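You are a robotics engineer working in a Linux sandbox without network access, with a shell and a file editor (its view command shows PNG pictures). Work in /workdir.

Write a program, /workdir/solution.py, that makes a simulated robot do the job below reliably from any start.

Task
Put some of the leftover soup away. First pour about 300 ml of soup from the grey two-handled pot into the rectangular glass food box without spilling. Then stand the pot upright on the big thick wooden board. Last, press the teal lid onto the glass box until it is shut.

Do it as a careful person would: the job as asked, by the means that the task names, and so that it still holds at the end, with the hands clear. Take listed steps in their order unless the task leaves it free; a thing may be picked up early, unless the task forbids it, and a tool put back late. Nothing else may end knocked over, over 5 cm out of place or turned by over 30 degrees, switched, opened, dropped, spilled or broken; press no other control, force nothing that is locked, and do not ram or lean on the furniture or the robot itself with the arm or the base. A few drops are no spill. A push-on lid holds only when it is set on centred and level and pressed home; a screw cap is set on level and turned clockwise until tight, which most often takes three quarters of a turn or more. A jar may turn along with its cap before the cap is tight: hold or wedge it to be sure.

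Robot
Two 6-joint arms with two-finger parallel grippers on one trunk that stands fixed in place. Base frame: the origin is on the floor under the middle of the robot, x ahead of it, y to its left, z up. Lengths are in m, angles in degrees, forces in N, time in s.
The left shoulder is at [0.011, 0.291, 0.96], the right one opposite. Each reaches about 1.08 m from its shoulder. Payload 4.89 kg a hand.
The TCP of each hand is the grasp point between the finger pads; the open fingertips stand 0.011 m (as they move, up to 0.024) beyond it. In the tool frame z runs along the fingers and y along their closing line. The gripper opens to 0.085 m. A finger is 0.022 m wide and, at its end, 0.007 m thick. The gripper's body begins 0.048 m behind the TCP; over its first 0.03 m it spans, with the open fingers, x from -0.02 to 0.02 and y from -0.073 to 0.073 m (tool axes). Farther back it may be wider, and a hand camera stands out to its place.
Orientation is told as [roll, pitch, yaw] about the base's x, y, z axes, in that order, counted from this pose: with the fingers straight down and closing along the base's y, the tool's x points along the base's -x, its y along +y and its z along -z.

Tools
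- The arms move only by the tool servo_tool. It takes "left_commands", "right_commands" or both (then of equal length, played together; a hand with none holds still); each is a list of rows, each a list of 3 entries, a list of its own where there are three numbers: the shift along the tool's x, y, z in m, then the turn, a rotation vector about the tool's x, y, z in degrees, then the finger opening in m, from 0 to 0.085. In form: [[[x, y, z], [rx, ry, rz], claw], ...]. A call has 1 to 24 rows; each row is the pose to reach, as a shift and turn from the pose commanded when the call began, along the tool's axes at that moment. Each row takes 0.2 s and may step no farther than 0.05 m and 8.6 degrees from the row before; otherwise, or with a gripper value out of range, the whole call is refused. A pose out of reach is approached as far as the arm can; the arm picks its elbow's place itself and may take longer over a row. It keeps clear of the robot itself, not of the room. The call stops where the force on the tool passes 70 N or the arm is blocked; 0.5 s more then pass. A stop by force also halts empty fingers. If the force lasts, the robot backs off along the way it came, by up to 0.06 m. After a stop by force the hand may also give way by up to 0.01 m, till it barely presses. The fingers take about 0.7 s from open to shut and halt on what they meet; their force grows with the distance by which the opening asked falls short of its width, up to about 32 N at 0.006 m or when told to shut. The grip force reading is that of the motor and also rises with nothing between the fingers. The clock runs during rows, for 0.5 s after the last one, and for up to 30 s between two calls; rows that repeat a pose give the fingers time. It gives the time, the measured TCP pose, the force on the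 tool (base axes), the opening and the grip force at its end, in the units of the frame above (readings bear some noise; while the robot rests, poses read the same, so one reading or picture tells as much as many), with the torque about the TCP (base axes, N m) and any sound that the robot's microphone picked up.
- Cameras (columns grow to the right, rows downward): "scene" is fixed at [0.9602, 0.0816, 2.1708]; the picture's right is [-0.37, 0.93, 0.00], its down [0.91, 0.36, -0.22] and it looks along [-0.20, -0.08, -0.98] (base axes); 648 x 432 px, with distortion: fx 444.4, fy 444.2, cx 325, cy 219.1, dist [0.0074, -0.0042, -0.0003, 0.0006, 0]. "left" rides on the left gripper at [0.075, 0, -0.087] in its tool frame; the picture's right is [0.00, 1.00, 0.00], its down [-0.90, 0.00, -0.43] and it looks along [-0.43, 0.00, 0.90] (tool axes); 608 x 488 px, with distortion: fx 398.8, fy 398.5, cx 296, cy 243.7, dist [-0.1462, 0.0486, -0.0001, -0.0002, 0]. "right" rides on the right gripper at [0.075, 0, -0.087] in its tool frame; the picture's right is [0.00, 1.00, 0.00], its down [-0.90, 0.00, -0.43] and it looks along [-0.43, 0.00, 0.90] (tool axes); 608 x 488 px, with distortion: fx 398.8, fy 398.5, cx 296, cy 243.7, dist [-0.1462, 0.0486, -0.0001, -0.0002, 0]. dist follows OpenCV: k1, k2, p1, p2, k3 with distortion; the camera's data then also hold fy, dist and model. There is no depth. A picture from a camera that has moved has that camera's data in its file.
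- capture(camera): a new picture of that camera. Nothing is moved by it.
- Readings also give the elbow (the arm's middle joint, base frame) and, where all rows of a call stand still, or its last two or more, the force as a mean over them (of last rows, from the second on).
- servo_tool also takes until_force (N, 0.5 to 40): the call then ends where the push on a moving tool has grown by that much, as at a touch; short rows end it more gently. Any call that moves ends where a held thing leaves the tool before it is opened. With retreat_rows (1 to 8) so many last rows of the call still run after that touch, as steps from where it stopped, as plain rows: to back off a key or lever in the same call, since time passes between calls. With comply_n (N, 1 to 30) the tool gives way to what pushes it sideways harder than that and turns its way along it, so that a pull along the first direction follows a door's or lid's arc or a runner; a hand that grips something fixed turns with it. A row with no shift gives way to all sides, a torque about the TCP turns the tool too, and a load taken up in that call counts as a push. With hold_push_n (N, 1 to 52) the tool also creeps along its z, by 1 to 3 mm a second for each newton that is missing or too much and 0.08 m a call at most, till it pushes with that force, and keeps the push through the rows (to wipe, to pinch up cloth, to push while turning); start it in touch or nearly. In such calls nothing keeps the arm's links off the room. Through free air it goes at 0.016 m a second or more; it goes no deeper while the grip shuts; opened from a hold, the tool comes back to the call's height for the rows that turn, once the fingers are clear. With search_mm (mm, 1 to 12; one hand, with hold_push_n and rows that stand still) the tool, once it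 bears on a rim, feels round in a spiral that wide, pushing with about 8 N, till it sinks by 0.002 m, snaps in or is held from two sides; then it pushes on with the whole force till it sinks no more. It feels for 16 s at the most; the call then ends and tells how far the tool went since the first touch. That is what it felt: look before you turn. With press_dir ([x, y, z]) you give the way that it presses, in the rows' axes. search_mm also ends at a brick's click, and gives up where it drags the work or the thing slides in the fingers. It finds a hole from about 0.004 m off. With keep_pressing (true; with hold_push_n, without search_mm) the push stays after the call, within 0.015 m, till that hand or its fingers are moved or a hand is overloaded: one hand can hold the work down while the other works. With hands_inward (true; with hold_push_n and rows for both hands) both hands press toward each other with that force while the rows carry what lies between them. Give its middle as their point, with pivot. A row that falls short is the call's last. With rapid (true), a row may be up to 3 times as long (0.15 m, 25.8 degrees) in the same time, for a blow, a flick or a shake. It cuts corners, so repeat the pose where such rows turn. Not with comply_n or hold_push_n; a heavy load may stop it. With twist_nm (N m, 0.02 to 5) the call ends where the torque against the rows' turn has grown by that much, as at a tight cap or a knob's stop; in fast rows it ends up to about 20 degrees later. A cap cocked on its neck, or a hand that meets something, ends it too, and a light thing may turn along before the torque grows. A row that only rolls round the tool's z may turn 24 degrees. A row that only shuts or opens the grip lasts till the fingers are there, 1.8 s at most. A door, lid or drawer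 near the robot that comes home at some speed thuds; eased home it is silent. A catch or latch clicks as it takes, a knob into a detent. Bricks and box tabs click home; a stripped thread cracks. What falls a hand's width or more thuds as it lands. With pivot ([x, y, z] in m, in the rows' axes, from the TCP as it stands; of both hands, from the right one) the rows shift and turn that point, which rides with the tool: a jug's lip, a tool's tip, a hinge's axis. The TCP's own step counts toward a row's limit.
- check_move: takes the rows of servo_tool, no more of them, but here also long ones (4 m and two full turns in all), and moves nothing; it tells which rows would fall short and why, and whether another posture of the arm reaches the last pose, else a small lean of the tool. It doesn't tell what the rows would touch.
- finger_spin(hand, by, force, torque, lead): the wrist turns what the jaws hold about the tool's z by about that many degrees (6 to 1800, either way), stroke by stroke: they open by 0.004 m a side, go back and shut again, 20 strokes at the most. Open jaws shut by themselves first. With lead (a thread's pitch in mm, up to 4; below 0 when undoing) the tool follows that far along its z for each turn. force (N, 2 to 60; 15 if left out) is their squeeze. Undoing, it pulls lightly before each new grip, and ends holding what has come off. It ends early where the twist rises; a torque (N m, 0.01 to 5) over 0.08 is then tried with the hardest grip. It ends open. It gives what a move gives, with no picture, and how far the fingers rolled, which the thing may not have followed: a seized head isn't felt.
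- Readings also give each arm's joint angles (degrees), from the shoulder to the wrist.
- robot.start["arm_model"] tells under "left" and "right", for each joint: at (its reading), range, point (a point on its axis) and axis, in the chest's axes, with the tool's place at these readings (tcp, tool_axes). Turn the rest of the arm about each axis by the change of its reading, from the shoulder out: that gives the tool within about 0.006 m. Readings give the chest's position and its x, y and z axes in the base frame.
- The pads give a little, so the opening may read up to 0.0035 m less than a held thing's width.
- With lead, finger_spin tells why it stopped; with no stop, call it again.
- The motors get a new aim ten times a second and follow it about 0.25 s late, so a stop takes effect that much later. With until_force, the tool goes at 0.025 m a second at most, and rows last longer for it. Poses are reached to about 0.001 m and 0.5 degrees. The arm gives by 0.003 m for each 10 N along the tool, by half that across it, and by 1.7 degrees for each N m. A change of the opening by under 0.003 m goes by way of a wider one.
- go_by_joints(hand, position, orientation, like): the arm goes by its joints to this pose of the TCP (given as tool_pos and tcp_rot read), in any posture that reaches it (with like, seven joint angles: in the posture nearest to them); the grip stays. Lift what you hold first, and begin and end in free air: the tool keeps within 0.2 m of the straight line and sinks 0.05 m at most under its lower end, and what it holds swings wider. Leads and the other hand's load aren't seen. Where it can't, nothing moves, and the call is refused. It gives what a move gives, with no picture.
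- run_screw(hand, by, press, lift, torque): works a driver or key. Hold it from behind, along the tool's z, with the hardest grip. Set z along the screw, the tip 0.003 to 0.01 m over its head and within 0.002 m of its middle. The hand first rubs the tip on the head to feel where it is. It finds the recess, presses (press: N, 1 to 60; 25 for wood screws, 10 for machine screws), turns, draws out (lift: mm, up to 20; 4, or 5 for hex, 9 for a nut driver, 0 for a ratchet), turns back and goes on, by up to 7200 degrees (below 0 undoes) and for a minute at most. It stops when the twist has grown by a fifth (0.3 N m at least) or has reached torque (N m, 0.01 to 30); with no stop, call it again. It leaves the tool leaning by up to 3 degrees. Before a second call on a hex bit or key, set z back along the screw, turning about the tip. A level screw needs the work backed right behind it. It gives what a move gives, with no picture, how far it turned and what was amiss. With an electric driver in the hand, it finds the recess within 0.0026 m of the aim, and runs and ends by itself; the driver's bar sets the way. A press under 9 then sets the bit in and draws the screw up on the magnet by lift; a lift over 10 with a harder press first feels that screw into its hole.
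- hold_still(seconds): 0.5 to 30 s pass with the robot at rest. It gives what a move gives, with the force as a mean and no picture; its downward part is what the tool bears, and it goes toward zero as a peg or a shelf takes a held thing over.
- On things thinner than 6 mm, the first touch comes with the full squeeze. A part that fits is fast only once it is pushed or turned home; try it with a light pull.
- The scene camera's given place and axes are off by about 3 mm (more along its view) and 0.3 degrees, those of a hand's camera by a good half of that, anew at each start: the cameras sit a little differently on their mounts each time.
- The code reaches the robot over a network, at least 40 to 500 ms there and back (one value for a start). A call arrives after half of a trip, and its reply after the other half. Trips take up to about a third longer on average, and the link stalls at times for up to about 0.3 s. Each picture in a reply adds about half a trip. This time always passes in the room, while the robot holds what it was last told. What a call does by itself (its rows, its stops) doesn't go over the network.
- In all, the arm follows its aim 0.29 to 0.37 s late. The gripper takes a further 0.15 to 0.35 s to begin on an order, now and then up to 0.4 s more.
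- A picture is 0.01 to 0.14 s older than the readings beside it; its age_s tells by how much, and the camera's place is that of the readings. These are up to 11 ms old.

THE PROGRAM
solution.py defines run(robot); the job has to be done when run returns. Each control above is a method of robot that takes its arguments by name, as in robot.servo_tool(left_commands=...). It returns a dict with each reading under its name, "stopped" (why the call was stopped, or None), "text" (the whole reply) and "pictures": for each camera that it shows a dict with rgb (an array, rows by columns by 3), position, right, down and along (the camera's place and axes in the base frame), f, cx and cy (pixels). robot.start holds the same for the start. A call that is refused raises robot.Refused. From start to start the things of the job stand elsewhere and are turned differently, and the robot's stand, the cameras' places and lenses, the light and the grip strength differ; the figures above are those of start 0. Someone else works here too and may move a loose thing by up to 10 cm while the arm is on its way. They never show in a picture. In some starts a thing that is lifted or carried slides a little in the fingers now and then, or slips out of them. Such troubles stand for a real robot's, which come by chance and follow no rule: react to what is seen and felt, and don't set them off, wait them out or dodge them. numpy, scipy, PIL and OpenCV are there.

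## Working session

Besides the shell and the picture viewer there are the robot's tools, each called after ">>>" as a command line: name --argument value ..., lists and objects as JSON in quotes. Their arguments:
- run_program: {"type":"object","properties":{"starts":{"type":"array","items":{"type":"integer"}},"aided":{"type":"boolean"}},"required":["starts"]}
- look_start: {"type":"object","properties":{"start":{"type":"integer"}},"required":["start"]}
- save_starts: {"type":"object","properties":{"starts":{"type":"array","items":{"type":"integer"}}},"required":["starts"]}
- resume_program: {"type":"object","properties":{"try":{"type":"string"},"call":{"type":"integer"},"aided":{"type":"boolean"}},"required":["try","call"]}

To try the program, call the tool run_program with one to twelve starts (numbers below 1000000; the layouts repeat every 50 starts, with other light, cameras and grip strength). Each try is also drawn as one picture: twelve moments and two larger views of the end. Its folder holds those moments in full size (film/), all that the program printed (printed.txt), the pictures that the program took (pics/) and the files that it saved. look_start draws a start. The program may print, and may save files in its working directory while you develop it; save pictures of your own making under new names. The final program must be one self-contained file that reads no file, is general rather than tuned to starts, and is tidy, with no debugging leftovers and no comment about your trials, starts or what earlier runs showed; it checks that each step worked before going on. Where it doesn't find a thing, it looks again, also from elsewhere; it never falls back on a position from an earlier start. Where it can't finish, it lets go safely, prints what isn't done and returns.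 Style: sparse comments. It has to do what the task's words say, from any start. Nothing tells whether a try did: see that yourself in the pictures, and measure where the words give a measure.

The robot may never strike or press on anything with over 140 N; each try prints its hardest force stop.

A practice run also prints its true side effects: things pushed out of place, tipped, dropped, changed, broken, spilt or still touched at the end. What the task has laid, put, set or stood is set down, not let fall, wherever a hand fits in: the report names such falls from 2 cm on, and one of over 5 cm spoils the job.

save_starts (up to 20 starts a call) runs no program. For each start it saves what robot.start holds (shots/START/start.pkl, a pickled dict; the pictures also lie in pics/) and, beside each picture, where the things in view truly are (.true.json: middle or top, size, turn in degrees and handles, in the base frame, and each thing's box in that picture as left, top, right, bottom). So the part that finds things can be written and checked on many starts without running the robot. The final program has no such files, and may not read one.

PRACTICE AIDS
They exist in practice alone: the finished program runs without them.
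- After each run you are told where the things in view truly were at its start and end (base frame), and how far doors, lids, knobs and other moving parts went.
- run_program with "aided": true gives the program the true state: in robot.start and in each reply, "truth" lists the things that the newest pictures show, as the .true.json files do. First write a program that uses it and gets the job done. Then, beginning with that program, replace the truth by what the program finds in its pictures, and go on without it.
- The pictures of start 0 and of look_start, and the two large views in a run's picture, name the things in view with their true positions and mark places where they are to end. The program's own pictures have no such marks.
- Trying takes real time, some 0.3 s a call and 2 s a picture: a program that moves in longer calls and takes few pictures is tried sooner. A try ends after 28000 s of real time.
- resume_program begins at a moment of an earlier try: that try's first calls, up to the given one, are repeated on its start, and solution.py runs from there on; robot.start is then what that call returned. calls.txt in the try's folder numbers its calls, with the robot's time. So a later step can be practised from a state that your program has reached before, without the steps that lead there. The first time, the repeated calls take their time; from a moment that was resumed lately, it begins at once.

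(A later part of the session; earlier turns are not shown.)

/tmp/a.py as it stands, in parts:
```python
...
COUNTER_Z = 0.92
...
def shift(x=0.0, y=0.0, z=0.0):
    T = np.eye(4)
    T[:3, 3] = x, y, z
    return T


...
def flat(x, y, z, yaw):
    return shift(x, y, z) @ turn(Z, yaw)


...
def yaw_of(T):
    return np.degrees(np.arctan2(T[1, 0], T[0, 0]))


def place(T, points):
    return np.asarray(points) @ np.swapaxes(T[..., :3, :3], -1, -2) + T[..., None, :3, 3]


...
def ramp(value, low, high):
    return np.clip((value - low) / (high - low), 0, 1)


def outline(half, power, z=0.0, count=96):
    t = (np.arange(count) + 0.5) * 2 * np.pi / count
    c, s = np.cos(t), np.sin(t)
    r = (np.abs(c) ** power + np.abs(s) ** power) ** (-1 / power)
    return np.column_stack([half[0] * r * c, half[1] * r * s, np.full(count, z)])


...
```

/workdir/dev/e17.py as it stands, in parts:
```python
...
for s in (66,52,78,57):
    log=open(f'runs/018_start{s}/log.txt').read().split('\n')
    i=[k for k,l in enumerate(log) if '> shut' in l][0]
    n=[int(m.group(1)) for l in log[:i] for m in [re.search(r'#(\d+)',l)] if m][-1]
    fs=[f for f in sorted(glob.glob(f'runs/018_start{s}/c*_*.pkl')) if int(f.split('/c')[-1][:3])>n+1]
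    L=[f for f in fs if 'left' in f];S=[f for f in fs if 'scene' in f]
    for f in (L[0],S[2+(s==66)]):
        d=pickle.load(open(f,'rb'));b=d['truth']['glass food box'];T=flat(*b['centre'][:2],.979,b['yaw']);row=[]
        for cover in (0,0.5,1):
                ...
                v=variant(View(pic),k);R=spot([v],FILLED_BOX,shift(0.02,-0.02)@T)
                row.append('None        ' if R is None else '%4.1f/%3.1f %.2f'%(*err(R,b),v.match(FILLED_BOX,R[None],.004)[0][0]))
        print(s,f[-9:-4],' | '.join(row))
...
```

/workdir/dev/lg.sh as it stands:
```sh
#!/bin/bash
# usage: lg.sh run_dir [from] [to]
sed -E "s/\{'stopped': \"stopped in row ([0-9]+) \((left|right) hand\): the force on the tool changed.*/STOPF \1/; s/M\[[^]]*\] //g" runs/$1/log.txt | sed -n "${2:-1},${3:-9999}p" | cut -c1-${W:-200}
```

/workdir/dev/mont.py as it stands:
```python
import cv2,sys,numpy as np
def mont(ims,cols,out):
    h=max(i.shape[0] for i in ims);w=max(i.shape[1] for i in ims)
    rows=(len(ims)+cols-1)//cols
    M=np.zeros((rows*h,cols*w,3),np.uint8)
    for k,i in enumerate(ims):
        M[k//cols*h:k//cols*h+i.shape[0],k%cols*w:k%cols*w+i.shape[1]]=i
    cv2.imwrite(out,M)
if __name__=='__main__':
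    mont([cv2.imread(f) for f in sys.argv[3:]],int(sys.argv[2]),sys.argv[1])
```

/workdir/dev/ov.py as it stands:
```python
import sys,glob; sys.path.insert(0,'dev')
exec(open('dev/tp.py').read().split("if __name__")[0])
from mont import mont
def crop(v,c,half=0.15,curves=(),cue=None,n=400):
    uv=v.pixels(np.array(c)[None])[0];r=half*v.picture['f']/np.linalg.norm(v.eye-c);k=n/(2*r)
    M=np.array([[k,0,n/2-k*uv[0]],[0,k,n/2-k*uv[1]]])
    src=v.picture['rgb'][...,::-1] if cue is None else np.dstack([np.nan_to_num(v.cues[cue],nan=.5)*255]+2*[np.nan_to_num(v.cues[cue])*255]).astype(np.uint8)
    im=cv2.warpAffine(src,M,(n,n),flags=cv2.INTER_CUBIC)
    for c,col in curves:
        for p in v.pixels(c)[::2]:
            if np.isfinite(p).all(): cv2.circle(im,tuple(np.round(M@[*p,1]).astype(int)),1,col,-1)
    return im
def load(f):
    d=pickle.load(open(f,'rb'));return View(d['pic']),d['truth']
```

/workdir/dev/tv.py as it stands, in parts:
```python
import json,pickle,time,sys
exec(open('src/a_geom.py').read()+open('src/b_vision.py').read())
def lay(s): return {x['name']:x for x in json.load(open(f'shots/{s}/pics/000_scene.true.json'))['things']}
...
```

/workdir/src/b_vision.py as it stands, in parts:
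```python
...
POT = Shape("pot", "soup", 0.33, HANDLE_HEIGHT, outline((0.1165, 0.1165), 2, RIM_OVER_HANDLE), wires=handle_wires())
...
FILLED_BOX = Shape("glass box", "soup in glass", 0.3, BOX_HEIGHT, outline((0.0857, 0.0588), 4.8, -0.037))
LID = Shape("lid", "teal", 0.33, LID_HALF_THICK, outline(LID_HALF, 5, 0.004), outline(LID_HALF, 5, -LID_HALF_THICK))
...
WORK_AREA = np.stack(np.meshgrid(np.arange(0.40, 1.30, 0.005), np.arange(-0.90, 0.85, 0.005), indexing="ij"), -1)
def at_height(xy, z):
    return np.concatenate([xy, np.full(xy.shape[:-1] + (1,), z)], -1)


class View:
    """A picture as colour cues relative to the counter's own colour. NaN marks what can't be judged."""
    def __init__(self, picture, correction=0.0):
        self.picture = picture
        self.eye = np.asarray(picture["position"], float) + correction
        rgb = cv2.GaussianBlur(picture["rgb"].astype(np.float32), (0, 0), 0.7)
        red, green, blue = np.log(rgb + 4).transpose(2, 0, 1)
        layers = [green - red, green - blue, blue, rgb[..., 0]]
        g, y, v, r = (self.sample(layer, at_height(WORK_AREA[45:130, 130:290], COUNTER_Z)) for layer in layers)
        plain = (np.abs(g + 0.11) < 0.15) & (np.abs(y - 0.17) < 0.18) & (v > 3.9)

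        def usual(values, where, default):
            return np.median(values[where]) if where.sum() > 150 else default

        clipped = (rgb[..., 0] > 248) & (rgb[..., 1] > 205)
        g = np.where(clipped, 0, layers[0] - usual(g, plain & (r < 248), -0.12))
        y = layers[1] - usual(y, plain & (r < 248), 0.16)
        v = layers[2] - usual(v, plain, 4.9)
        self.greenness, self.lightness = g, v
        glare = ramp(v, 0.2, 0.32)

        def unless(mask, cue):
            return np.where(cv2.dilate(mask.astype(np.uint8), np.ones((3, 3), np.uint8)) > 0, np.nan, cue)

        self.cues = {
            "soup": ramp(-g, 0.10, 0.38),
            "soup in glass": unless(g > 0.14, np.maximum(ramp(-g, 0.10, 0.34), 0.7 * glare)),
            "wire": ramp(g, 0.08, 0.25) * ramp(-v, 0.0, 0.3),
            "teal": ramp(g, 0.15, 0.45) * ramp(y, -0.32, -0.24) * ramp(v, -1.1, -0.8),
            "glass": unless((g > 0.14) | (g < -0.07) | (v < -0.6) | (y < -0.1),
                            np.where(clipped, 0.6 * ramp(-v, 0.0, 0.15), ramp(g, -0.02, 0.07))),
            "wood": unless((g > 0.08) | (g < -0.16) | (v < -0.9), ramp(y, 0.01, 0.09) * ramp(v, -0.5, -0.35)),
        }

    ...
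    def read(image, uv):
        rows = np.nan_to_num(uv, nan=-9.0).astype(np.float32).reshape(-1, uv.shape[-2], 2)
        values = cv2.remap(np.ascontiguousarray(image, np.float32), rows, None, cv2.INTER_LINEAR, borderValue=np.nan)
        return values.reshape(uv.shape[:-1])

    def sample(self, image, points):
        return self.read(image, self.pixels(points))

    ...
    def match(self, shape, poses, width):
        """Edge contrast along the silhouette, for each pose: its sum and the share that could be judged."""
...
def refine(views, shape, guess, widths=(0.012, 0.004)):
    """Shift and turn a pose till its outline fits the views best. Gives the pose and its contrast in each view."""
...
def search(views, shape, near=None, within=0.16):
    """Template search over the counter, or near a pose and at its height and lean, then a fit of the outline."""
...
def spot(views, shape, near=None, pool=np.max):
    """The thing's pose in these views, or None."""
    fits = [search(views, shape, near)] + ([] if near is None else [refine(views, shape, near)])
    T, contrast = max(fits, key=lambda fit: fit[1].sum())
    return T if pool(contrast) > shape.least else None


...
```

```bash
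cd /workdir && for d in runs/01[6789]_start*; do echo -n "${d#runs/}:"; grep "TRUTH enamel" $d/log.txt | tail -1 | sed -E 's/.*tilt//' | tr '\n' ' '; echo -n "| "; done; echo; ls runs/019_start24/*.pkl | tr '\n' ' ' | sed 's#runs/019_start24/##g'; W=190 dev/lg.sh 019_start24 | awk '/> stand_on_board/{n++} n==1' | sed -n '1,50p'
```

```text
016_start0: 0 [0.94, 1.038] | 016_start10: 3 [0.939, 1.059] | 016_start11: 0 [0.94, 1.038] | 016_start12: 0 [0.94, 1.038] | 016_start16: 0 [0.92, 1.018] | 016_start17: 3 [0.94, 1.059] | 016_start19: 3 [0.94, 1.059] | 016_start3: 0 [0.94, 1.038] | 016_start6: 3 [0.94, 1.058] | 016_start7: 3 [0.943, 1.056] | 016_start8: 3 [0.94, 1.059] | 016_start9: 3 [0.94, 1.059] | 017_start11: 0 [0.94, 1.038] | 017_start12: 0 [0.94, 1.038] | 017_start16: 3 [0.938, 1.058] | 017_start17: 3 [0.941, 1.058] | 017_start19: 3 [0.94, 1.059] | 017_start20: 3 [0.941, 1.058] | 017_start21: 0 [0.94, 1.038] | 017_start25: 0 [0.94, 1.038] | 017_start27: 3 [0.942, 1.06] | 017_start28: 0 [0.94, 1.038] | 017_start3: 0 [0.94, 1.038] | 017_start33: 3 [0.94, 1.06] | 018_start52: 3 [0.941, 1.059] | 018_start57: 3 [0.943, 1.056] | 018_start66: 3 [0.94, 1.059] | 018_start78: 0 [0.94, 1.038] | 019_start0: 0 [0.94, 1.038] | 019_start1: 0 [0.94, 1.038] | 019_start13: 0 [0.94, 1.038] | 019_start20: 3 [0.941, 1.058] | 019_start24: 3 [0.94, 1.059] | 019_start34: 3 [0.939, 1.058] | 019_start4: 0 [0.94, 1.038] | 019_start5: 0 [0.94, 1.038] | 019_start6: 3 [0.94, 1.059] | 019_start7: 3 [0.944, 1.056] | 019_start8: 3 [0.94, 1.059] | 019_start9: 3 [0.94, 1.059] | 
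c003_left.pkl c004_right.pkl c005_scene.pkl c009_left.pkl c010_scene.pkl c021_left.pkl c022_right.pkl c023_scene.pkl c026_left.pkl c027_right.pkl c028_scene.pkl c030_left.pkl c031_right.pkl c032_scene.pkl c037_left.pkl c038_right.pkl c039_scene.pkl c042_scene.pkl c045_left.pkl c046_right.pkl c047_scene.pkl c076_left.pkl c077_right.pkl c078_scene.pkl c081_left.pkl c082_right.pkl c083_scene.pkl c085_left.pkl c086_right.pkl c087_scene.pkl c093_scene.pkl c129_scene.pkl c131_left.pkl c134_left.pkl c135_scene.pkl c139_right.pkl c140_scene.pkl c141_scene.pkl c143_left.pkl c145_scene.pkl c148_left.pkl c149_scene.pkl c151_left.pkl c152_scene.pkl c155_right.pkl c156_scene.pkl c158_left.pkl c160_scene.pkl c162_scene.pkl c166_scene.pkl c168_left.pkl c170_scene.pkl c179_left.pkl  178.9 > stand_on_board
 182.2   #91 servo l [0.7498, -0.0943, 1.1379] [-62.7, -18.1, 55.2] F[-1.6, 3.5, -15.4] w0.0117/38 r [0.8775, -0.3811, 1.1378] [63.2, -17.4, -6.2] F[0.7, -2.5, -15.6] w0.0117/38 
 185.4   #92 servo l [0.8576, -0.2817, 1.0722] [-62.7, -17.9, 40.4] F[-0.3, 5.6, -16.0] w0.0117/38 r [0.9075, -0.5916, 1.0731] [63.2, -17.4, -21.1] F[0.3, -6.5, -15.1] w0.0117/38 
 185.4    TRUTH enamel pot [0.888, -0.438, 1.034] 99.0 tilt 1 [0.983, 1.086]
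 185.4   spot board (0.9200 -0.4440 0.9450 0.9) err 2.0 1.0 0.9 [0.4]
 185.4 > set_down
 189.0   #94 servo l [0.8562, -0.2824, 1.0411] [-62.8, -17.3, 40.5] F[-1.5, 5.0, -14.9] w0.0117/37 r [0.9082, -0.5924, 1.0429] [63.1, -17.3, -21.3] F[0.9, -4.2, -12.8] w0.0117/38 STOPF 11
 190.3   #95 hold_ l [0.8564, -0.2822, 1.0409] [-62.8, -17.3, 40.4] F[-0.94, 4.41, -15.29] w0.0117/38 r [0.9078, -0.5923, 1.0429] [63.1, -17.3, -21.3] F[1.25, -5.17, -13.54] w0.0117/38 
 191.5   #96 servo l [0.8564, -0.2817, 1.0402] [-62.8, -17.2, 40.5] F[-0.3, -0.9, -14.7] w0.0117/38 r [0.9083, -0.5915, 1.0429] [63.0, -17.1, -21.3] F[1.8, -2.7, -8.0] w0.0117/38 
 192.7   #97 hold_ l [0.8564, -0.2815, 1.0401] [-62.7, -17.2, 40.4] F[-0.22, -2.12, -14.29] w0.0117/38 r [0.9085, -0.5912, 1.0428] [63.0, -17.1, -21.3] F[0.58, -2.24, -5.48] w0.0117/37 
 193.9   #98 servo l [0.8567, -0.2809, 1.0383] [-62.7, -17.1, 40.4] F[0.9, -0.9, -11.3] w0.0117/38 r [0.9089, -0.5909, 1.0428] [62.9, -17.1, -21.3] F[2.4, 1.6, -3.2] w0.0117/37 
 195.2   #99 hold_ l [0.8566, -0.2809, 1.0381] [-62.6, -17.1, 40.5] F[0.81, -0.39, -11.08] w0.0117/37 r [0.9091, -0.5907, 1.0428] [62.9, -17.1, -21.4] F[1.71, 2.01, -2.5] w0.0117/38 
 196.4   #100 servo l [0.857, -0.2809, 1.0368] [-62.4, -16.8, 40.4] F[2.2, 2.3, -9.0] w0.0117/38 r [0.9096, -0.5903, 1.0427] [62.7, -16.7, -21.3] F[2.4, 2.4, -2.6] w0.0117/38 
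 197.7   #101 hold_ l [0.8567, -0.2809, 1.0364] [-62.3, -16.8, 40.4] F[1.45, 1.91, -10.2] w0.0117/38 r [0.9095, -0.5902, 1.0428] [62.7, -16.7, -21.3] F[2.64, 2.15, -2.99] w0.0117/38 
 199.2   #102 servo l [0.856, -0.2803, 1.0345] [-62.4, -16.5, 40.5] F[1.0, 3.2, -9.2] w0.0117/38 r [0.91, -0.5897, 1.0431] [62.5, -16.7, -21.2] F[4.5, 3.7, -0.6] w0.0117/38 
 200.4   #103 hold_ l [0.8558, -0.2801, 1.034] [-62.2, -16.5, 40.4] F[1.54, 1.57, -8.65] w0.0117/38 r [0.91, -0.5896, 1.0433] [62.5, -16.7, -21.2] F[2.59, 4.57, 0.03] w0.0117/38 
 201.6   #104 servo l [0.8557, -0.2801, 1.0336] [-62.2, -16.5, 40.4] F[-0.1, 1.0, -6.5] w0.0117/38 r [0.9099, -0.5895, 1.0434] [62.5, -16.6, -21.3] F[0.4, 2.3, -1.6] w0.0117/38 
 202.9   #105 hold_ l [0.8558, -0.28, 1.0334] [-62.2, -16.5, 40.3] F[-1.1, 1.2, -7.03] w0.0117/38 r [0.9097, -0.5895, 1.0435] [62.5, -16.6, -21.3] F[0.02, 2.86, -0.88] w0.0117/38 
 204.3   #106 servo l [0.8557, -0.2798, 1.0327] [-62.3, -16.4, 40.3] F[2.1, -2.9, -4.5] w0.0117/38 r [0.9096, -0.5892, 1.0439] [62.5, -16.7, -21.3] F[-6.1, 3.7, 3.0] w0.0117/38 
 205.5   #107 hold_ l [0.8556, -0.2797, 1.0326] [-62.3, -16.4, 40.4] F[1.42, -1.31, -4.2] w0.0117/38 r [0.9097, -0.5891, 1.0439] [62.4, -16.7, -21.3] F[-4.53, 3.37, 1.68] w0.0117/38 
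 206.8   #108 servo l [0.8557, -0.2794, 1.0319] [-62.4, -16.5, 40.3] F[-2.1, 5.5, -3.8] w0.0117/38 r [0.9091, -0.5889, 1.0443] [62.4, -16.9, -21.3] F[3.6, 0.9, 1.2] w0.0117/38 
 208.0   #109 hold_ l [0.8559, -0.2793, 1.0317] [-62.3, -16.5, 40.3] F[-1.77, 5.2, -4.28] w0.0117/38 r [0.9085, -0.5887, 1.0443] [62.5, -16.9, -21.5] F[3.61, 0.14, 2.04] w0.0117/38 
 209.2   #110 servo l [0.8555, -0.2789, 1.0305] [-62.5, -16.6, 40.4] F[-0.8, 3.5, -4.0] w0.0117/37 r [0.9081, -0.5883, 1.045] [62.4, -17.2, -21.6] F[0.4, 1.0, 4.2] w0.0117/38 
 210.4   #111 hold_ l [0.8555, -0.2789, 1.0305] [-62.5, -16.6, 40.4] F[0.94, 2.89, -3.38] w0.0117/38 r [0.9081, -0.5883, 1.045] [62.5, -17.3, -21.7] F[-1.05, 1.34, 4.33] w0.0117/38 
 211.7   #112 servo l [0.8553, -0.2788, 1.0302] [-62.6, -16.6, 40.4] F[-2.8, 0.4, -3.1] w0.0117/38 r [0.908, -0.5881, 1.0451] [62.6, -17.2, -21.6] F[0.0, 1.1, 3.2] w0.0117/38 
 212.9   #113 hold_ l [0.8554, -0.2788, 1.0302] [-62.6, -16.7, 40.5] F[-2.7, -0.64, -2.79] w0.0117/38 r [0.9079, -0.5881, 1.0451] [62.8, -17.0, -21.6] F[-0.49, 1.4, 3.29] w0.0117/38 
 214.1   #114 servo l [0.8555, -0.2787, 1.0301] [-62.6, -16.7, 40.5] F[-3.5, 1.8, -3.3] w0.0117/38 r [0.9079, -0.5881, 1.0452] [62.8, -17.0, -21.6] F[-1.1, -0.4, 1.7] w0.0117/38 
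 215.4   #115 hold_ l [0.8556, -0.2787, 1.0301] [-62.6, -16.7, 40.4] F[-4.37, 2.23, -2.58] w0.0117/38 r [0.9078, -0.588, 1.0452] [62.8, -17.0, -21.6] F[0.24, -0.23, 0.18] w0.0117/38 
 216.6   #116 servo l [0.8556, -0.2786, 1.03] [-62.6, -16.7, 40.4] F[4.1, -2.5, 1.3] w0.0117/37 r [0.9079, -0.588, 1.0452] [62.8, -17.0, -21.6] F[-1.9, -1.8, 2.5] w0.0117/38 
 217.8   #117 hold_ l [0.8555, -0.2786, 1.03] [-62.7, -16.7, 40.5] F[4.19, -1.79, 0.57] w0.0117/37 r [0.908, -0.5879, 1.0452] [62.8, -17.0, -21.6] F[-2.29, -0.76, 3.15] w0.0117/38 
 219.0   #118 servo l [0.8554, -0.2786, 1.0301] [-62.6, -16.7, 40.5] F[0.0, 0.5, 0.7] w0.0117/38 r [0.908, -0.5879, 1.0452] [62.8, -17.1, -21.5] F[0.1, 0.6, 1.0] w0.0117/38 
 220.3   #119 hold_ l [0.8554, -0.2786, 1.03] [-62.6, -16.7, 40.5] F[-0.39, 0.13, -0.49] w0.0117/38 r [0.908, -0.5879, 1.0452] [62.8, -17.0, -21.5] F[0.24, -0.06, 0.48] w0.0117/38 
 220.3 > let_go
 222.5   #120 servo l [0.8554, -0.2785, 1.0303] [-62.6, -16.7, 40.5] F[-0.21, -0.05, -2.25] w0.0301/0 r [0.9079, -0.5882, 1.0455] [62.9, -17.0, -21.6] F[-0.17, -0.07, -1.32] w0.0301/0 
 224.6   #121 servo l [0.8186, -0.2471, 1.051] [-62.6, -16.7, 40.5] F[-0.3, -0.6, -0.2] w0.0301/0 
 226.2   #122 servo l [0.8189, -0.2478, 1.1613] [-62.5, -16.7, 40.4] F[-1.5, 0.6, 0.2] w0.0301/0 
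 228.2   #123 servo r [0.8854, -0.6317, 1.0663] [62.8, -17.0, -21.6] F[-0.1, 0.1, -0.5] w0.0301/0 
 229.8   #124 servo r [0.8831, -0.6312, 1.1753] [62.7, -17.0, -21.5] F[-0.9, -0.2, 0.4] w0.0301/0 
 231.0   #125 servo l [0.8183, -0.2474, 1.1625] [-62.6, -16.7, 40.5] F[-0.2, 0.3, -0.2] w0.0301/0 
 236.6   #126 servo l [0.4125, 0.3431, 1.2675] [-1.5, -1.5, 0.5] F[-0.7, -0.6, -0.8] w0.0301/0 
 238.0   #127 servo l [0.4006, 0.3617, 1.2724] [0.3, -0.3, -0.2] F[-1.0, 0.1, 0.5] w0.0301/0 
 242.9   #128 servo r [0.3955, -0.3586, 1.2672] [-0.1, -0.5, 0.1] F[0.8, -0.5, -0.6] w0.0301/0 
 242.9    TRUTH enamel pot [0.887, -0.436, 0.999] 100.0 tilt 3 [0.94, 1.059]
 242.9   spot pot (0.8880 -0.4379 1.0326 10.1) err 1.0 -1.9 0.1 [0.37]
 242.9 > shut (0.8525 0.1538 0.9790 149.2) 0.601
 242.9 > survey
 247.2   #130 servo l [0.7884, 0.1723, 1.2328] [0.4, -7.6, -18.8] F[-1.0, 0.5, -0.6] w0.0846/0 
 247.2   spot glass box None  
 254.2   #132 servo l [0.7289, 0.1663, 1.3031] [13.1, 27.6, -147.1] F[-0.1, -0.1, 0.0] w0.0846/0 
 255.8   #133 servo l [0.7265, 0.1657, 1.3057] [10.9, 28.7, -154.3] F[-0.5, 0.6, 0.2] w0.0846/0 
```

View /workdir/runs/019_start24/film.png

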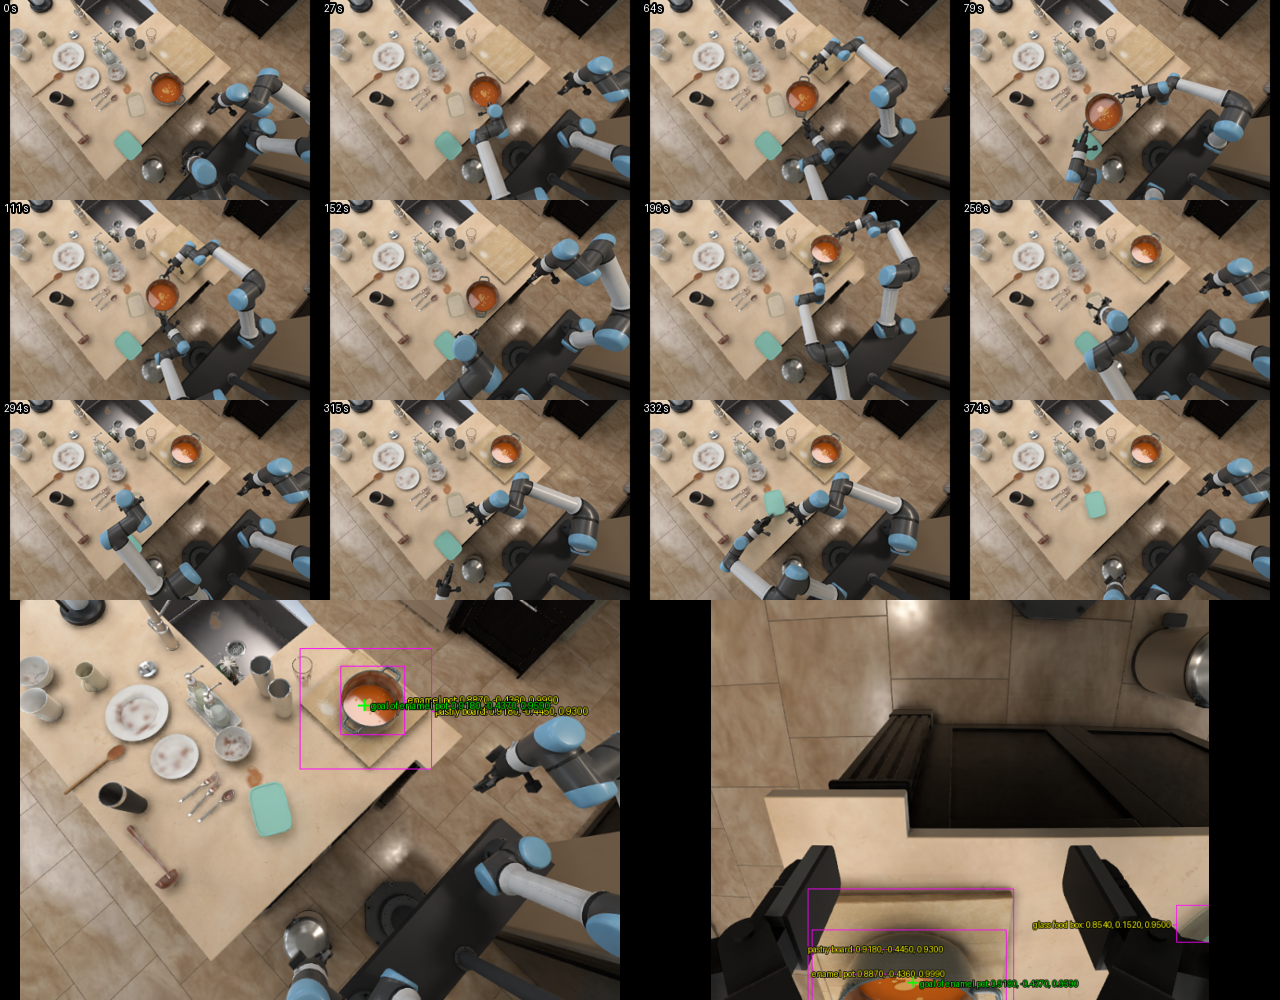

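```bash
cd /workdir && cat > dev/e18.py <<'E'
exec(open('dev/ov.py').read())
ims=[]
for f in ('c131_left','c143_left','c151_left','c152_scene','c158_left'):
    v,t=load(f'runs/019_start24/{f}.pkl')
    ims.append(cv2.resize(v.picture['rgb'][...,::-1],(380,305)))
for f in ('c131_left','c143_left','c151_left','c152_scene','c158_left'):
    v,t=load(f'runs/019_start24/{f}.pkl');c=v.cues['teal']
    ims.append(cv2.resize((np.dstack([c]*3)*255).astype(np.uint8),(380,305)))
    pts=np.array([[0.67,0.4,0.929],[0.64,0.4,0.929],[0.7,0.42,0.929],[0.72,0.28,0.92]])
    print(f,np.round(v.sample(v.greenness,pts),2),np.round(v.sample(v.lightness,pts),2),[np.round(v.sample(v.picture['rgb'][...,k].astype(np.float32),pts)) for k in range(3)])
mont(ims,5,'dev/m.png')
E
python3 dev/e18.py
```

```text
c131_left [nan nan nan nan] [nan nan nan nan] [array([nan, nan, nan, nan], dtype=float32), array([nan, nan, nan, nan], dtype=float32), array([nan, nan, nan, nan], dtype=float32)]
c143_left [0.36 0.37 0.36 0.  ] [0.1  0.08 0.1  0.02] [array([185., 180., 185., 254.], dtype=float32), array([248., 243., 249., 249.], dtype=float32), array([227., 223., 227., 209.], dtype=float32)]
c151_left [0.31 0.31 0.31 0.  ] [0.08 0.07 0.08 0.02] [array([198., 197., 198., 255.], dtype=float32), array([255., 255., 254., 255.], dtype=float32), array([250., 247., 251., 235.], dtype=float32)]
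c152_scene [0.11 0.11 0.14 0.09] [-0.62 -0.93 -0.56 -0.99] [array([78., 57., 82., 56.], dtype=float32), array([78., 57., 84., 54.], dtype=float32), array([79., 56., 84., 53.], dtype=float32)]
c158_left [0.3  0.33 0.3  0.  ] [ 0.12  0.1   0.12 -0.06] [array([200., 194., 200., 254.], dtype=float32), array([254., 255., 255., 244.], dtype=float32), array([245., 240., 244., 204.], dtype=float32)]
```

View /workdir/dev/m.png

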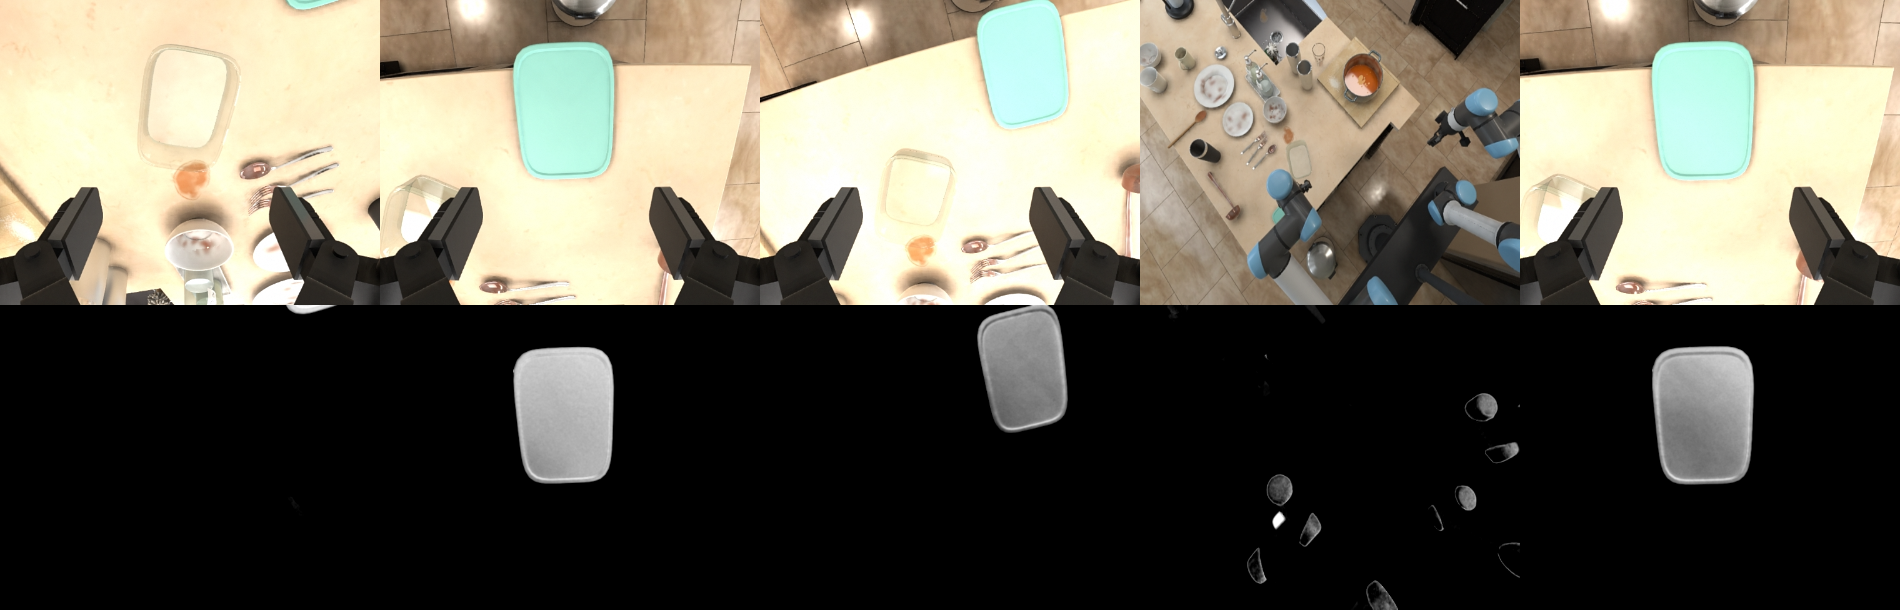

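```bash
cd /workdir && cat > dev/e19.py <<'E'
exec(open('dev/ov.py').read())
R=[]
for f in sorted(glob.glob('runs/01[6789]_start*/c*_*.pkl')):
    d=pickle.load(open(f,'rb'));t=d['truth'].get('box lid')
    if not t or t['tilt']>1 or t['centre'][2]>0.99: continue
    v=View(d['pic']);T=flat(*t['centre'],t['yaw'])
    pts=place(T,outline((0.07,0.045),5,0.004,24));g=v.sample(v.greenness,pts)
    if not np.isfinite(g).all() or np.percentile(g,10)<0.17: continue
    rgb=[v.sample(v.picture['rgb'][...,k].astype(np.float32),at_height(WORK_AREA[45:130,130:290],COUNTER_Z)) for k in range(3)]
    ok=(rgb[2]>60)&(rgb[0]>=rgb[1])
    R.append((np.median(g),f[5:],np.round([np.median(c[ok]) for c in rgb]),round(float((rgb[0][ok]>248).mean()),2),round(float((rgb[1][ok]>240).mean()),2),round(float(v.match(LID,refine([v],LID,T)[0][None],.004)[0][0]),2)))
R.sort(key=lambda r:r[0])
for r in R[:30]+R[30::25]: print('%.2f'%r[0],*r[1:])
print(len(R))
E
python3 dev/e19.py
```

```text
0.26 017_start17/c027_left.pkl [208. 186. 164.] 0.1 0.01 0.39
0.30 019_start24/c179_left.pkl [255. 253. 210.] 0.89 0.77 0.41
0.31 019_start24/c151_left.pkl [255. 254. 229.] 0.85 0.82 0.26
0.32 019_start24/c158_left.pkl [255. 253. 214.] 0.84 0.79 0.43
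0.35 019_start24/c076_left.pkl [255. 252. 212.] 0.7 0.6 0.39
0.36 019_start24/c143_left.pkl [255. 244. 204.] 0.82 0.62 0.49
0.40 016_start10/c096_left.pkl [219. 196. 169.] 0.0 0.0 0.48
0.41 019_start34/c171_left.pkl [223. 201. 172.] 0.0 0.0 0.71
0.42 016_start10/c075_left.pkl [217. 196. 169.] 0.0 0.0 0.51
0.43 017_start17/c095_left.pkl [195. 164. 132.] 0.0 0.0 0.76
0.43 018_start52/c108_left.pkl [233. 203. 167.] 0.32 0.01 0.63
0.43 016_start17/c111_left.pkl [201. 169. 136.] 0.0 0.0 0.77
0.43 019_start34/c141_left.pkl [219. 198. 171.] 0.0 0.0 0.76
0.43 019_start34/c151_left.pkl [215. 194. 167.] 0.0 0.0 0.75
0.43 019_start13/c135_left.pkl [202. 179. 149.] 0.0 0.0 0.63
0.43 019_start7/c128_left.pkl [210. 184. 158.] 0.0 0.0 0.66
0.43 017_start21/c089_left.pkl [208. 174. 145.] 0.0 0.0 0.77
0.43 017_start28/c070_left.pkl [235. 208. 177.] 0.28 0.0 0.62
0.43 019_start6/c136_left.pkl [217. 200. 174.] 0.0 0.0 0.73
0.44 016_start9/c108_left.pkl [208. 179. 151.] 0.0 0.0 0.73
0.44 018_start52/c089_left.pkl [237. 208. 172.] 0.15 0.04 0.66
0.44 016_start8/c093_left.pkl [209. 183. 160.] 0.0 0.0 0.46
0.44 018_start78/c168_left.pkl [224. 202. 171.] 0.02 0.0 0.6
0.44 018_start57/c112_left.pkl [202. 178. 149.] 0.0 0.0 0.66
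0.44 017_start20/c096_left.pkl [183. 161. 135.] 0.0 0.0 0.57
0.44 019_start9/c166_left.pkl [190. 163. 138.] 0.0 0.0 0.73
0.44 019_start20/c156_left.pkl [189. 167. 139.] 0.0 0.0 0.58
0.44 019_start4/c141_left.pkl [217. 186. 158.] 0.0 0.0 0.78
0.44 019_start8/c128_left.pkl [202. 177. 154.] 0.0 0.0 0.48
0.44 018_start78/c183_left.pkl [206. 185. 156.] 0.0 0.0 0.62
0.44 018_start78/c141_left.pkl [208. 187. 158.] 0.0 0.0 0.61
0.45 017_start3/c090_left.pkl [225. 205. 176.] 0.12 0.0 0.82
0.46 019_start6/c105_left.pkl [219. 201. 176.] 0.01 0.02 0.78
0.47 016_start12/c120_left.pkl [180. 160. 141.] 0.0 0.0 0.74
0.47 017_start28/c010_scene.pkl [224. 193. 162.] 0.03 0.0 0.51
0.48 019_start24/c129_scene.pkl [198. 177. 150.] 0.0 0.0 0.64
0.48 017_start19/c037_left.pkl [187. 161. 136.] 0.0 0.0 0.72
0.49 016_start8/c003_left.pkl [185. 162. 142.] 0.0 0.0 0.5
0.49 019_start34/c010_scene.pkl [199. 175. 147.] 0.0 0.0 0.64
0.49 019_start1/c042_left.pkl [185. 164. 142.] 0.01 0.0 0.67
0.50 019_start7/c112_scene.pkl [184. 166. 142.] 0.0 0.0 0.61
0.50 019_start20/c041_scene.pkl [180. 156. 131.] 0.0 0.0 0.68
0.50 017_start12/c022_scene.pkl [186. 161. 138.] 0.0 0.0 0.64
0.50 016_start17/c005_scene.pkl [203. 172. 137.] 0.0 0.0 0.67
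0.50 016_start12/c067_scene.pkl [192. 166. 142.] 0.0 0.0 0.65
0.50 017_start16/c066_scene.pkl [191. 174. 150.] 0.0 0.0 0.67
0.51 017_start21/c022_scene.pkl [175. 150. 125.] 0.0 0.0 0.61
0.51 016_start11/c088_scene.pkl [191. 159. 129.] 0.0 0.0 0.62
0.51 019_start6/c050_scene.pkl [149. 133. 114.] 0.0 0.0 0.69
0.52 019_start0/c091_scene.pkl [164. 140. 117.] 0.0 0.0 0.69
0.52 019_start0/c024_scene.pkl [160. 136. 113.] 0.0 0.0 0.69
550
```

```bash
cd /workdir && cp src/b_vision.py /tmp/b_old.py && python3 - <<'E'
p='src/b_vision.py';s=open(p).read()
s=s.replace('''        layers = [green - red, green - blue, blue, rgb[..., 0]]
        g, y, v, r = (self.sample(layer, at_height(WORK_AREA[45:130, 130:290], COUNTER_Z)) for layer in layers)
''','''        layers = [green - red, green - blue, blue, rgb[..., 0], rgb[..., 1] > 240]
        g, y, v, r, white = (self.sample(layer, at_height(WORK_AREA[45:130, 130:290], COUNTER_Z)) for layer in layers)
''')
s=s.replace('''        glare = ramp(v, 0.2, 0.32)
''','''        glare = ramp(v, 0.2, 0.32)
        overexposure = white[plain].sum() / (plain.sum() + 1)
        vivid = g * (1 + overexposure)
''')
s=s.replace('"soup": ramp(-g, 0.10, 0.38)','"soup": ramp(-vivid, 0.10, 0.38)').replace('np.maximum(ramp(-g, 0.10, 0.34), 0.7 * glare)','np.maximum(ramp(-vivid, 0.10, 0.34), 0.7 * glare)').replace('"teal": ramp(g, 0.15, 0.45)','"teal": ramp(vivid, 0.15, 0.45)')
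open(p,'w').write(s)
E
cat > dev/e20.py <<'E'
exec(open('dev/ov.py').read())
import re
NEW=View; ns=dict(globals()); exec(open('/tmp/b_old.py').read(),ns); OLD=ns['View']
def err(T,t,off=0): return (np.linalg.norm(T[:2,3]-t['centre'][:2])*1000,abs((yaw_of(T)+off-t['yaw']+90)%180-90))
def gain(pic,blue):
    v=View(pic);b=v.sample(pic['rgb'][...,2].astype(np.float32),at_height(WORK_AREA[45:130,130:290],COUNTER_Z));k=blue/np.median(b[b>90]) if blue else 1
    return dict(pic,rgb=np.clip(pic['rgb']*k,0,255).astype(np.uint8))
def row(fs,shape,name,z,near=True,off=0):
    ds=[pickle.load(open(f,'rb')) for f in fs];b=ds[-1]['truth'][name];T=flat(*b['centre'][:2],z or b['centre'][2],b['yaw']-off);out=[]
    for blue in (0,190,212,230):
        for V in (OLD,NEW):
            vs=[V(gain(d['pic'],blue if k==0 else 0)) for k,d in enumerate(ds)];R=spot(vs,shape,shift(0.01,-0.01)@T if near else None)
            out.append('None         ' if R is None else '%4.1f/%3.1f %.2f'%(*err(R,b,off),vs[0].match(shape,R[None],.004)[0][0]))
    print(fs[0][5:].replace('start',''),name[:5],' | '.join(out))
for s in (66,52,78,57):
    log=open(f'runs/018_start{s}/log.txt').read().split('\n')
    i=[k for k,l in enumerate(log) if '> shut' in l][0]
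    n=[int(m.group(1)) for l in log[:i] for m in [re.search(r'#(\d+)',l)] if m][-1]
    al=sorted(glob.glob(f'runs/018_start{s}/c*_*.pkl'));fs=[f for f in al if int(f.split('/c')[-1][:3])>n+1]
    L=[f for f in fs if 'left' in f];S=[f for f in fs if 'scene' in f];k=s==66
    row([L[0]],FILLED_BOX,'glass food box',.979);row([S[2+k]],FILLED_BOX,'glass food box',.979)
    row([L[1+k]],LID,'box lid',0);row([L[3+k]],LID,'box lid',.981);row([S[3+k]],LID,'box lid',0)
    row([al[1],al[0]],POT,'enamel pot',1.008,False,90);row([al[2]],POT,'enamel pot',1.008,True,90)
for f in ('c151_left','c179_left','c158_left'): row([f'runs/019_start24/{f}.pkl'],LID,'box lid',0)
E
python3 dev/e20.py
```

```text
018_66/c093_left.pkl glass  2.5/0.5 0.67 |  2.5/0.5 0.67 |  2.5/0.5 0.68 |  2.8/0.5 0.78 |  2.5/0.5 0.55 |  4.1/0.0 0.68 |  0.0/1.2 0.37 |  4.1/0.3 0.55
018_66/c107_scene.pkl glass  5.7/1.0 0.62 |  5.7/1.0 0.62 |  5.7/1.0 0.62 |  5.7/1.0 0.62 |  4.6/0.6 0.56 |  7.6/0.2 0.53 |  3.0/0.9 0.50 |  4.3/1.3 0.48
018_66/c100_left.pkl box l  2.2/0.0 0.80 |  2.2/0.0 0.80 |  2.2/0.0 0.81 |  2.4/0.1 0.81 |  2.0/0.0 0.66 |  2.4/0.1 0.92 |  2.0/0.1 0.48 |  2.5/0.0 0.88
018_66/c119_left.pkl box l  2.8/0.3 0.70 |  2.8/0.3 0.70 |  2.8/0.3 0.70 |  2.8/0.3 0.72 |  2.4/0.4 0.59 |  3.0/0.1 0.81 |  3.2/0.8 0.38 |  3.1/0.5 0.78
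018_66/c111_scene.pkl box l  3.7/0.2 0.50 |  3.7/0.2 0.50 |  3.5/0.1 0.49 |  3.7/0.2 0.51 |  4.2/0.1 0.38 |  5.5/0.1 0.61 | None          |  4.3/0.0 0.53
018_66/c004_right.pkl ename  1.8/0.9 0.56 |  1.8/0.9 0.56 |  1.8/0.9 0.53 |  2.1/1.0 0.53 |  1.8/1.0 0.52 |  2.3/0.9 0.49 |  1.8/1.0 0.51 |  2.3/0.8 0.49
018_66/c005_scene.pkl ename  8.4/0.0 0.59 |  8.4/0.0 0.59 |  8.4/0.0 0.59 |  8.4/0.0 0.60 |  8.4/0.0 0.59 |  8.4/0.0 0.53 |  8.4/0.0 0.61 |  8.2/0.1 0.55
018_52/c086_left.pkl glass  2.0/0.2 0.71 |  2.0/0.2 0.71 |  2.0/0.2 0.72 |  1.9/0.2 0.89 |  2.0/0.0 0.67 |  1.9/0.0 0.81 |  2.2/0.2 0.54 |  2.3/0.5 0.61
018_52/c096_scene.pkl glass  4.4/0.3 0.78 |  4.4/0.3 0.78 |  4.4/0.3 0.78 |  4.4/0.7 0.75 |  4.4/0.3 0.79 |  4.1/1.0 0.64 |  4.4/0.3 0.78 |  4.4/0.9 0.63
018_52/c089_left.pkl box l  2.3/0.1 0.66 |  2.1/0.1 0.69 |  2.3/0.1 0.67 |  2.1/0.0 0.74 |  2.1/0.1 0.47 |  2.0/0.0 0.78 |  2.3/0.3 0.39 |  2.0/0.0 0.75
018_52/c108_left.pkl box l  2.6/0.5 0.55 |  2.6/0.5 0.56 |  2.6/0.5 0.56 |  2.6/0.3 0.69 |  3.0/0.7 0.39 |  2.6/0.1 0.68 | None          |  2.5/0.4 0.55
018_52/c100_scene.pkl box l  4.0/0.7 0.57 |  4.0/0.7 0.57 |  3.8/0.8 0.60 |  4.0/1.1 0.72 |  3.9/0.4 0.44 |  4.0/0.8 0.72 |  5.2/0.8 0.33 |  4.6/0.8 0.73
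018_52/c004_right.pkl ename  4.6/0.2 0.52 |  4.8/0.3 0.51 |  4.8/0.3 0.49 |  5.0/0.6 0.48 |  4.8/0.3 0.45 |  5.3/0.7 0.41 |  4.8/0.4 0.45 |  5.3/0.7 0.41
018_52/c005_scene.pkl ename  5.8/0.1 0.63 |  5.8/0.1 0.63 |  5.8/0.2 0.62 |  6.0/0.1 0.62 |  5.8/0.1 0.65 |  5.9/0.2 0.63 |  5.8/0.1 0.65 |  5.9/0.2 0.64
018_78/c095_left.pkl glass  4.4/0.3 0.63 |  4.4/0.3 0.63 |  4.4/0.3 0.64 |  4.4/0.2 0.79 |  4.4/0.3 0.64 |  3.8/0.2 0.87 |  4.2/0.3 0.50 |  3.8/0.4 0.83
018_78/c105_scene.pkl glass  6.7/0.7 0.72 |  6.7/0.7 0.72 |  6.7/0.7 0.72 |  7.1/0.5 0.73 |  6.7/0.7 0.72 |  8.1/1.8 0.62 |  7.1/0.3 0.71 |  8.3/1.5 0.66
018_78/c098_left.pkl box l  1.8/0.1 0.66 |  1.8/0.1 0.66 |  1.8/0.1 0.66 |  2.0/0.1 0.74 |  1.3/0.0 0.54 |  1.8/0.3 0.82 |  1.0/0.3 0.43 |  1.8/0.2 0.81
018_78/c117_left.pkl box l  1.8/0.8 0.53 |  1.8/0.8 0.53 |  1.8/0.8 0.53 |  1.8/0.7 0.57 |  1.8/0.8 0.50 |  2.3/0.4 0.73 |  0.8/0.2 0.39 |  2.5/0.9 0.71
018_78/c109_scene.pkl box l  5.5/5.5 0.52 |  5.5/5.5 0.52 |  5.5/5.5 0.51 |  5.4/5.2 0.63 |  8.5/4.8 0.41 |  5.9/5.3 0.70 | None          |  7.5/5.4 0.66
018_78/c004_right.pkl ename  4.0/1.2 0.50 |  4.0/1.2 0.50 |  4.3/1.2 0.50 |  4.0/1.2 0.55 |  4.3/1.2 0.48 |  3.8/1.1 0.54 |  4.3/1.2 0.46 |  3.8/1.1 0.50
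018_78/c005_scene.pkl ename  3.3/0.4 0.60 |  3.3/0.4 0.60 |  3.3/0.4 0.60 |  3.1/0.4 0.62 |  3.3/0.4 0.60 |  3.4/0.6 0.59 |  3.2/2.1 0.57 |  3.4/0.4 0.51
018_57/c090_left.pkl glass  2.1/0.4 0.65 |  2.1/0.4 0.65 |  1.8/0.7 0.62 |  1.9/0.5 0.66 |  1.8/0.5 0.59 |  2.1/1.1 0.75 |  2.3/0.5 0.53 |  1.8/0.4 0.61
018_57/c100_scene.pkl glass  8.5/0.1 0.76 |  8.5/0.1 0.76 |  8.5/0.1 0.75 |  8.6/0.1 0.65 |  8.5/0.1 0.76 |  8.6/0.0 0.56 |  8.5/0.0 0.76 |  8.6/0.1 0.56
018_57/c093_left.pkl box l  2.5/0.4 0.67 |  2.5/0.4 0.67 |  2.5/0.4 0.68 |  2.5/0.3 0.70 |  3.0/0.3 0.53 |  2.1/0.1 0.83 | None          |  2.1/0.2 0.73
018_57/c112_left.pkl box l  3.3/0.0 0.58 |  3.3/0.0 0.58 |  3.3/0.0 0.58 |  3.3/0.1 0.60 |  3.3/0.0 0.47 |  3.0/0.0 0.75 | None          |  3.0/0.1 0.69
018_57/c104_scene.pkl box l  6.7/1.6 0.60 |  6.7/1.6 0.60 |  6.7/1.6 0.59 |  6.8/1.9 0.67 |  7.6/1.6 0.46 |  7.7/2.0 0.65 | None          |  7.3/1.8 0.66
018_57/c004_right.pkl ename  1.1/1.2 0.44 |  1.1/1.2 0.44 |  0.8/0.1 0.42 |  0.8/0.1 0.41 |  0.8/0.1 0.41 |  0.4/0.7 0.40 |  0.8/0.1 0.40 |  0.4/0.8 0.38
018_57/c005_scene.pkl ename  5.6/0.2 0.65 |  5.6/0.2 0.65 |  5.9/0.4 0.64 |  5.6/0.6 0.63 |  5.9/0.4 0.65 |  5.9/0.6 0.60 |  5.6/0.2 0.65 |  5.6/0.6 0.58
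019_24/c151_left.pkl box l None          |  2.2/0.8 0.62 | None          | None          | None          | None          | None          |  2.2/0.8 0.62
019_24/c179_left.pkl box l  1.1/0.3 0.41 |  0.5/0.6 0.81 | None          | None          |  1.1/0.3 0.41 |  0.5/0.6 0.80 | None          |  0.6/0.3 0.66
019_24/c158_left.pkl box l  0.8/0.1 0.43 |  0.7/0.0 0.82 | None          | None          | None          |  0.9/0.0 0.65 |  1.0/0.3 0.36 |  0.7/0.0 0.79
```

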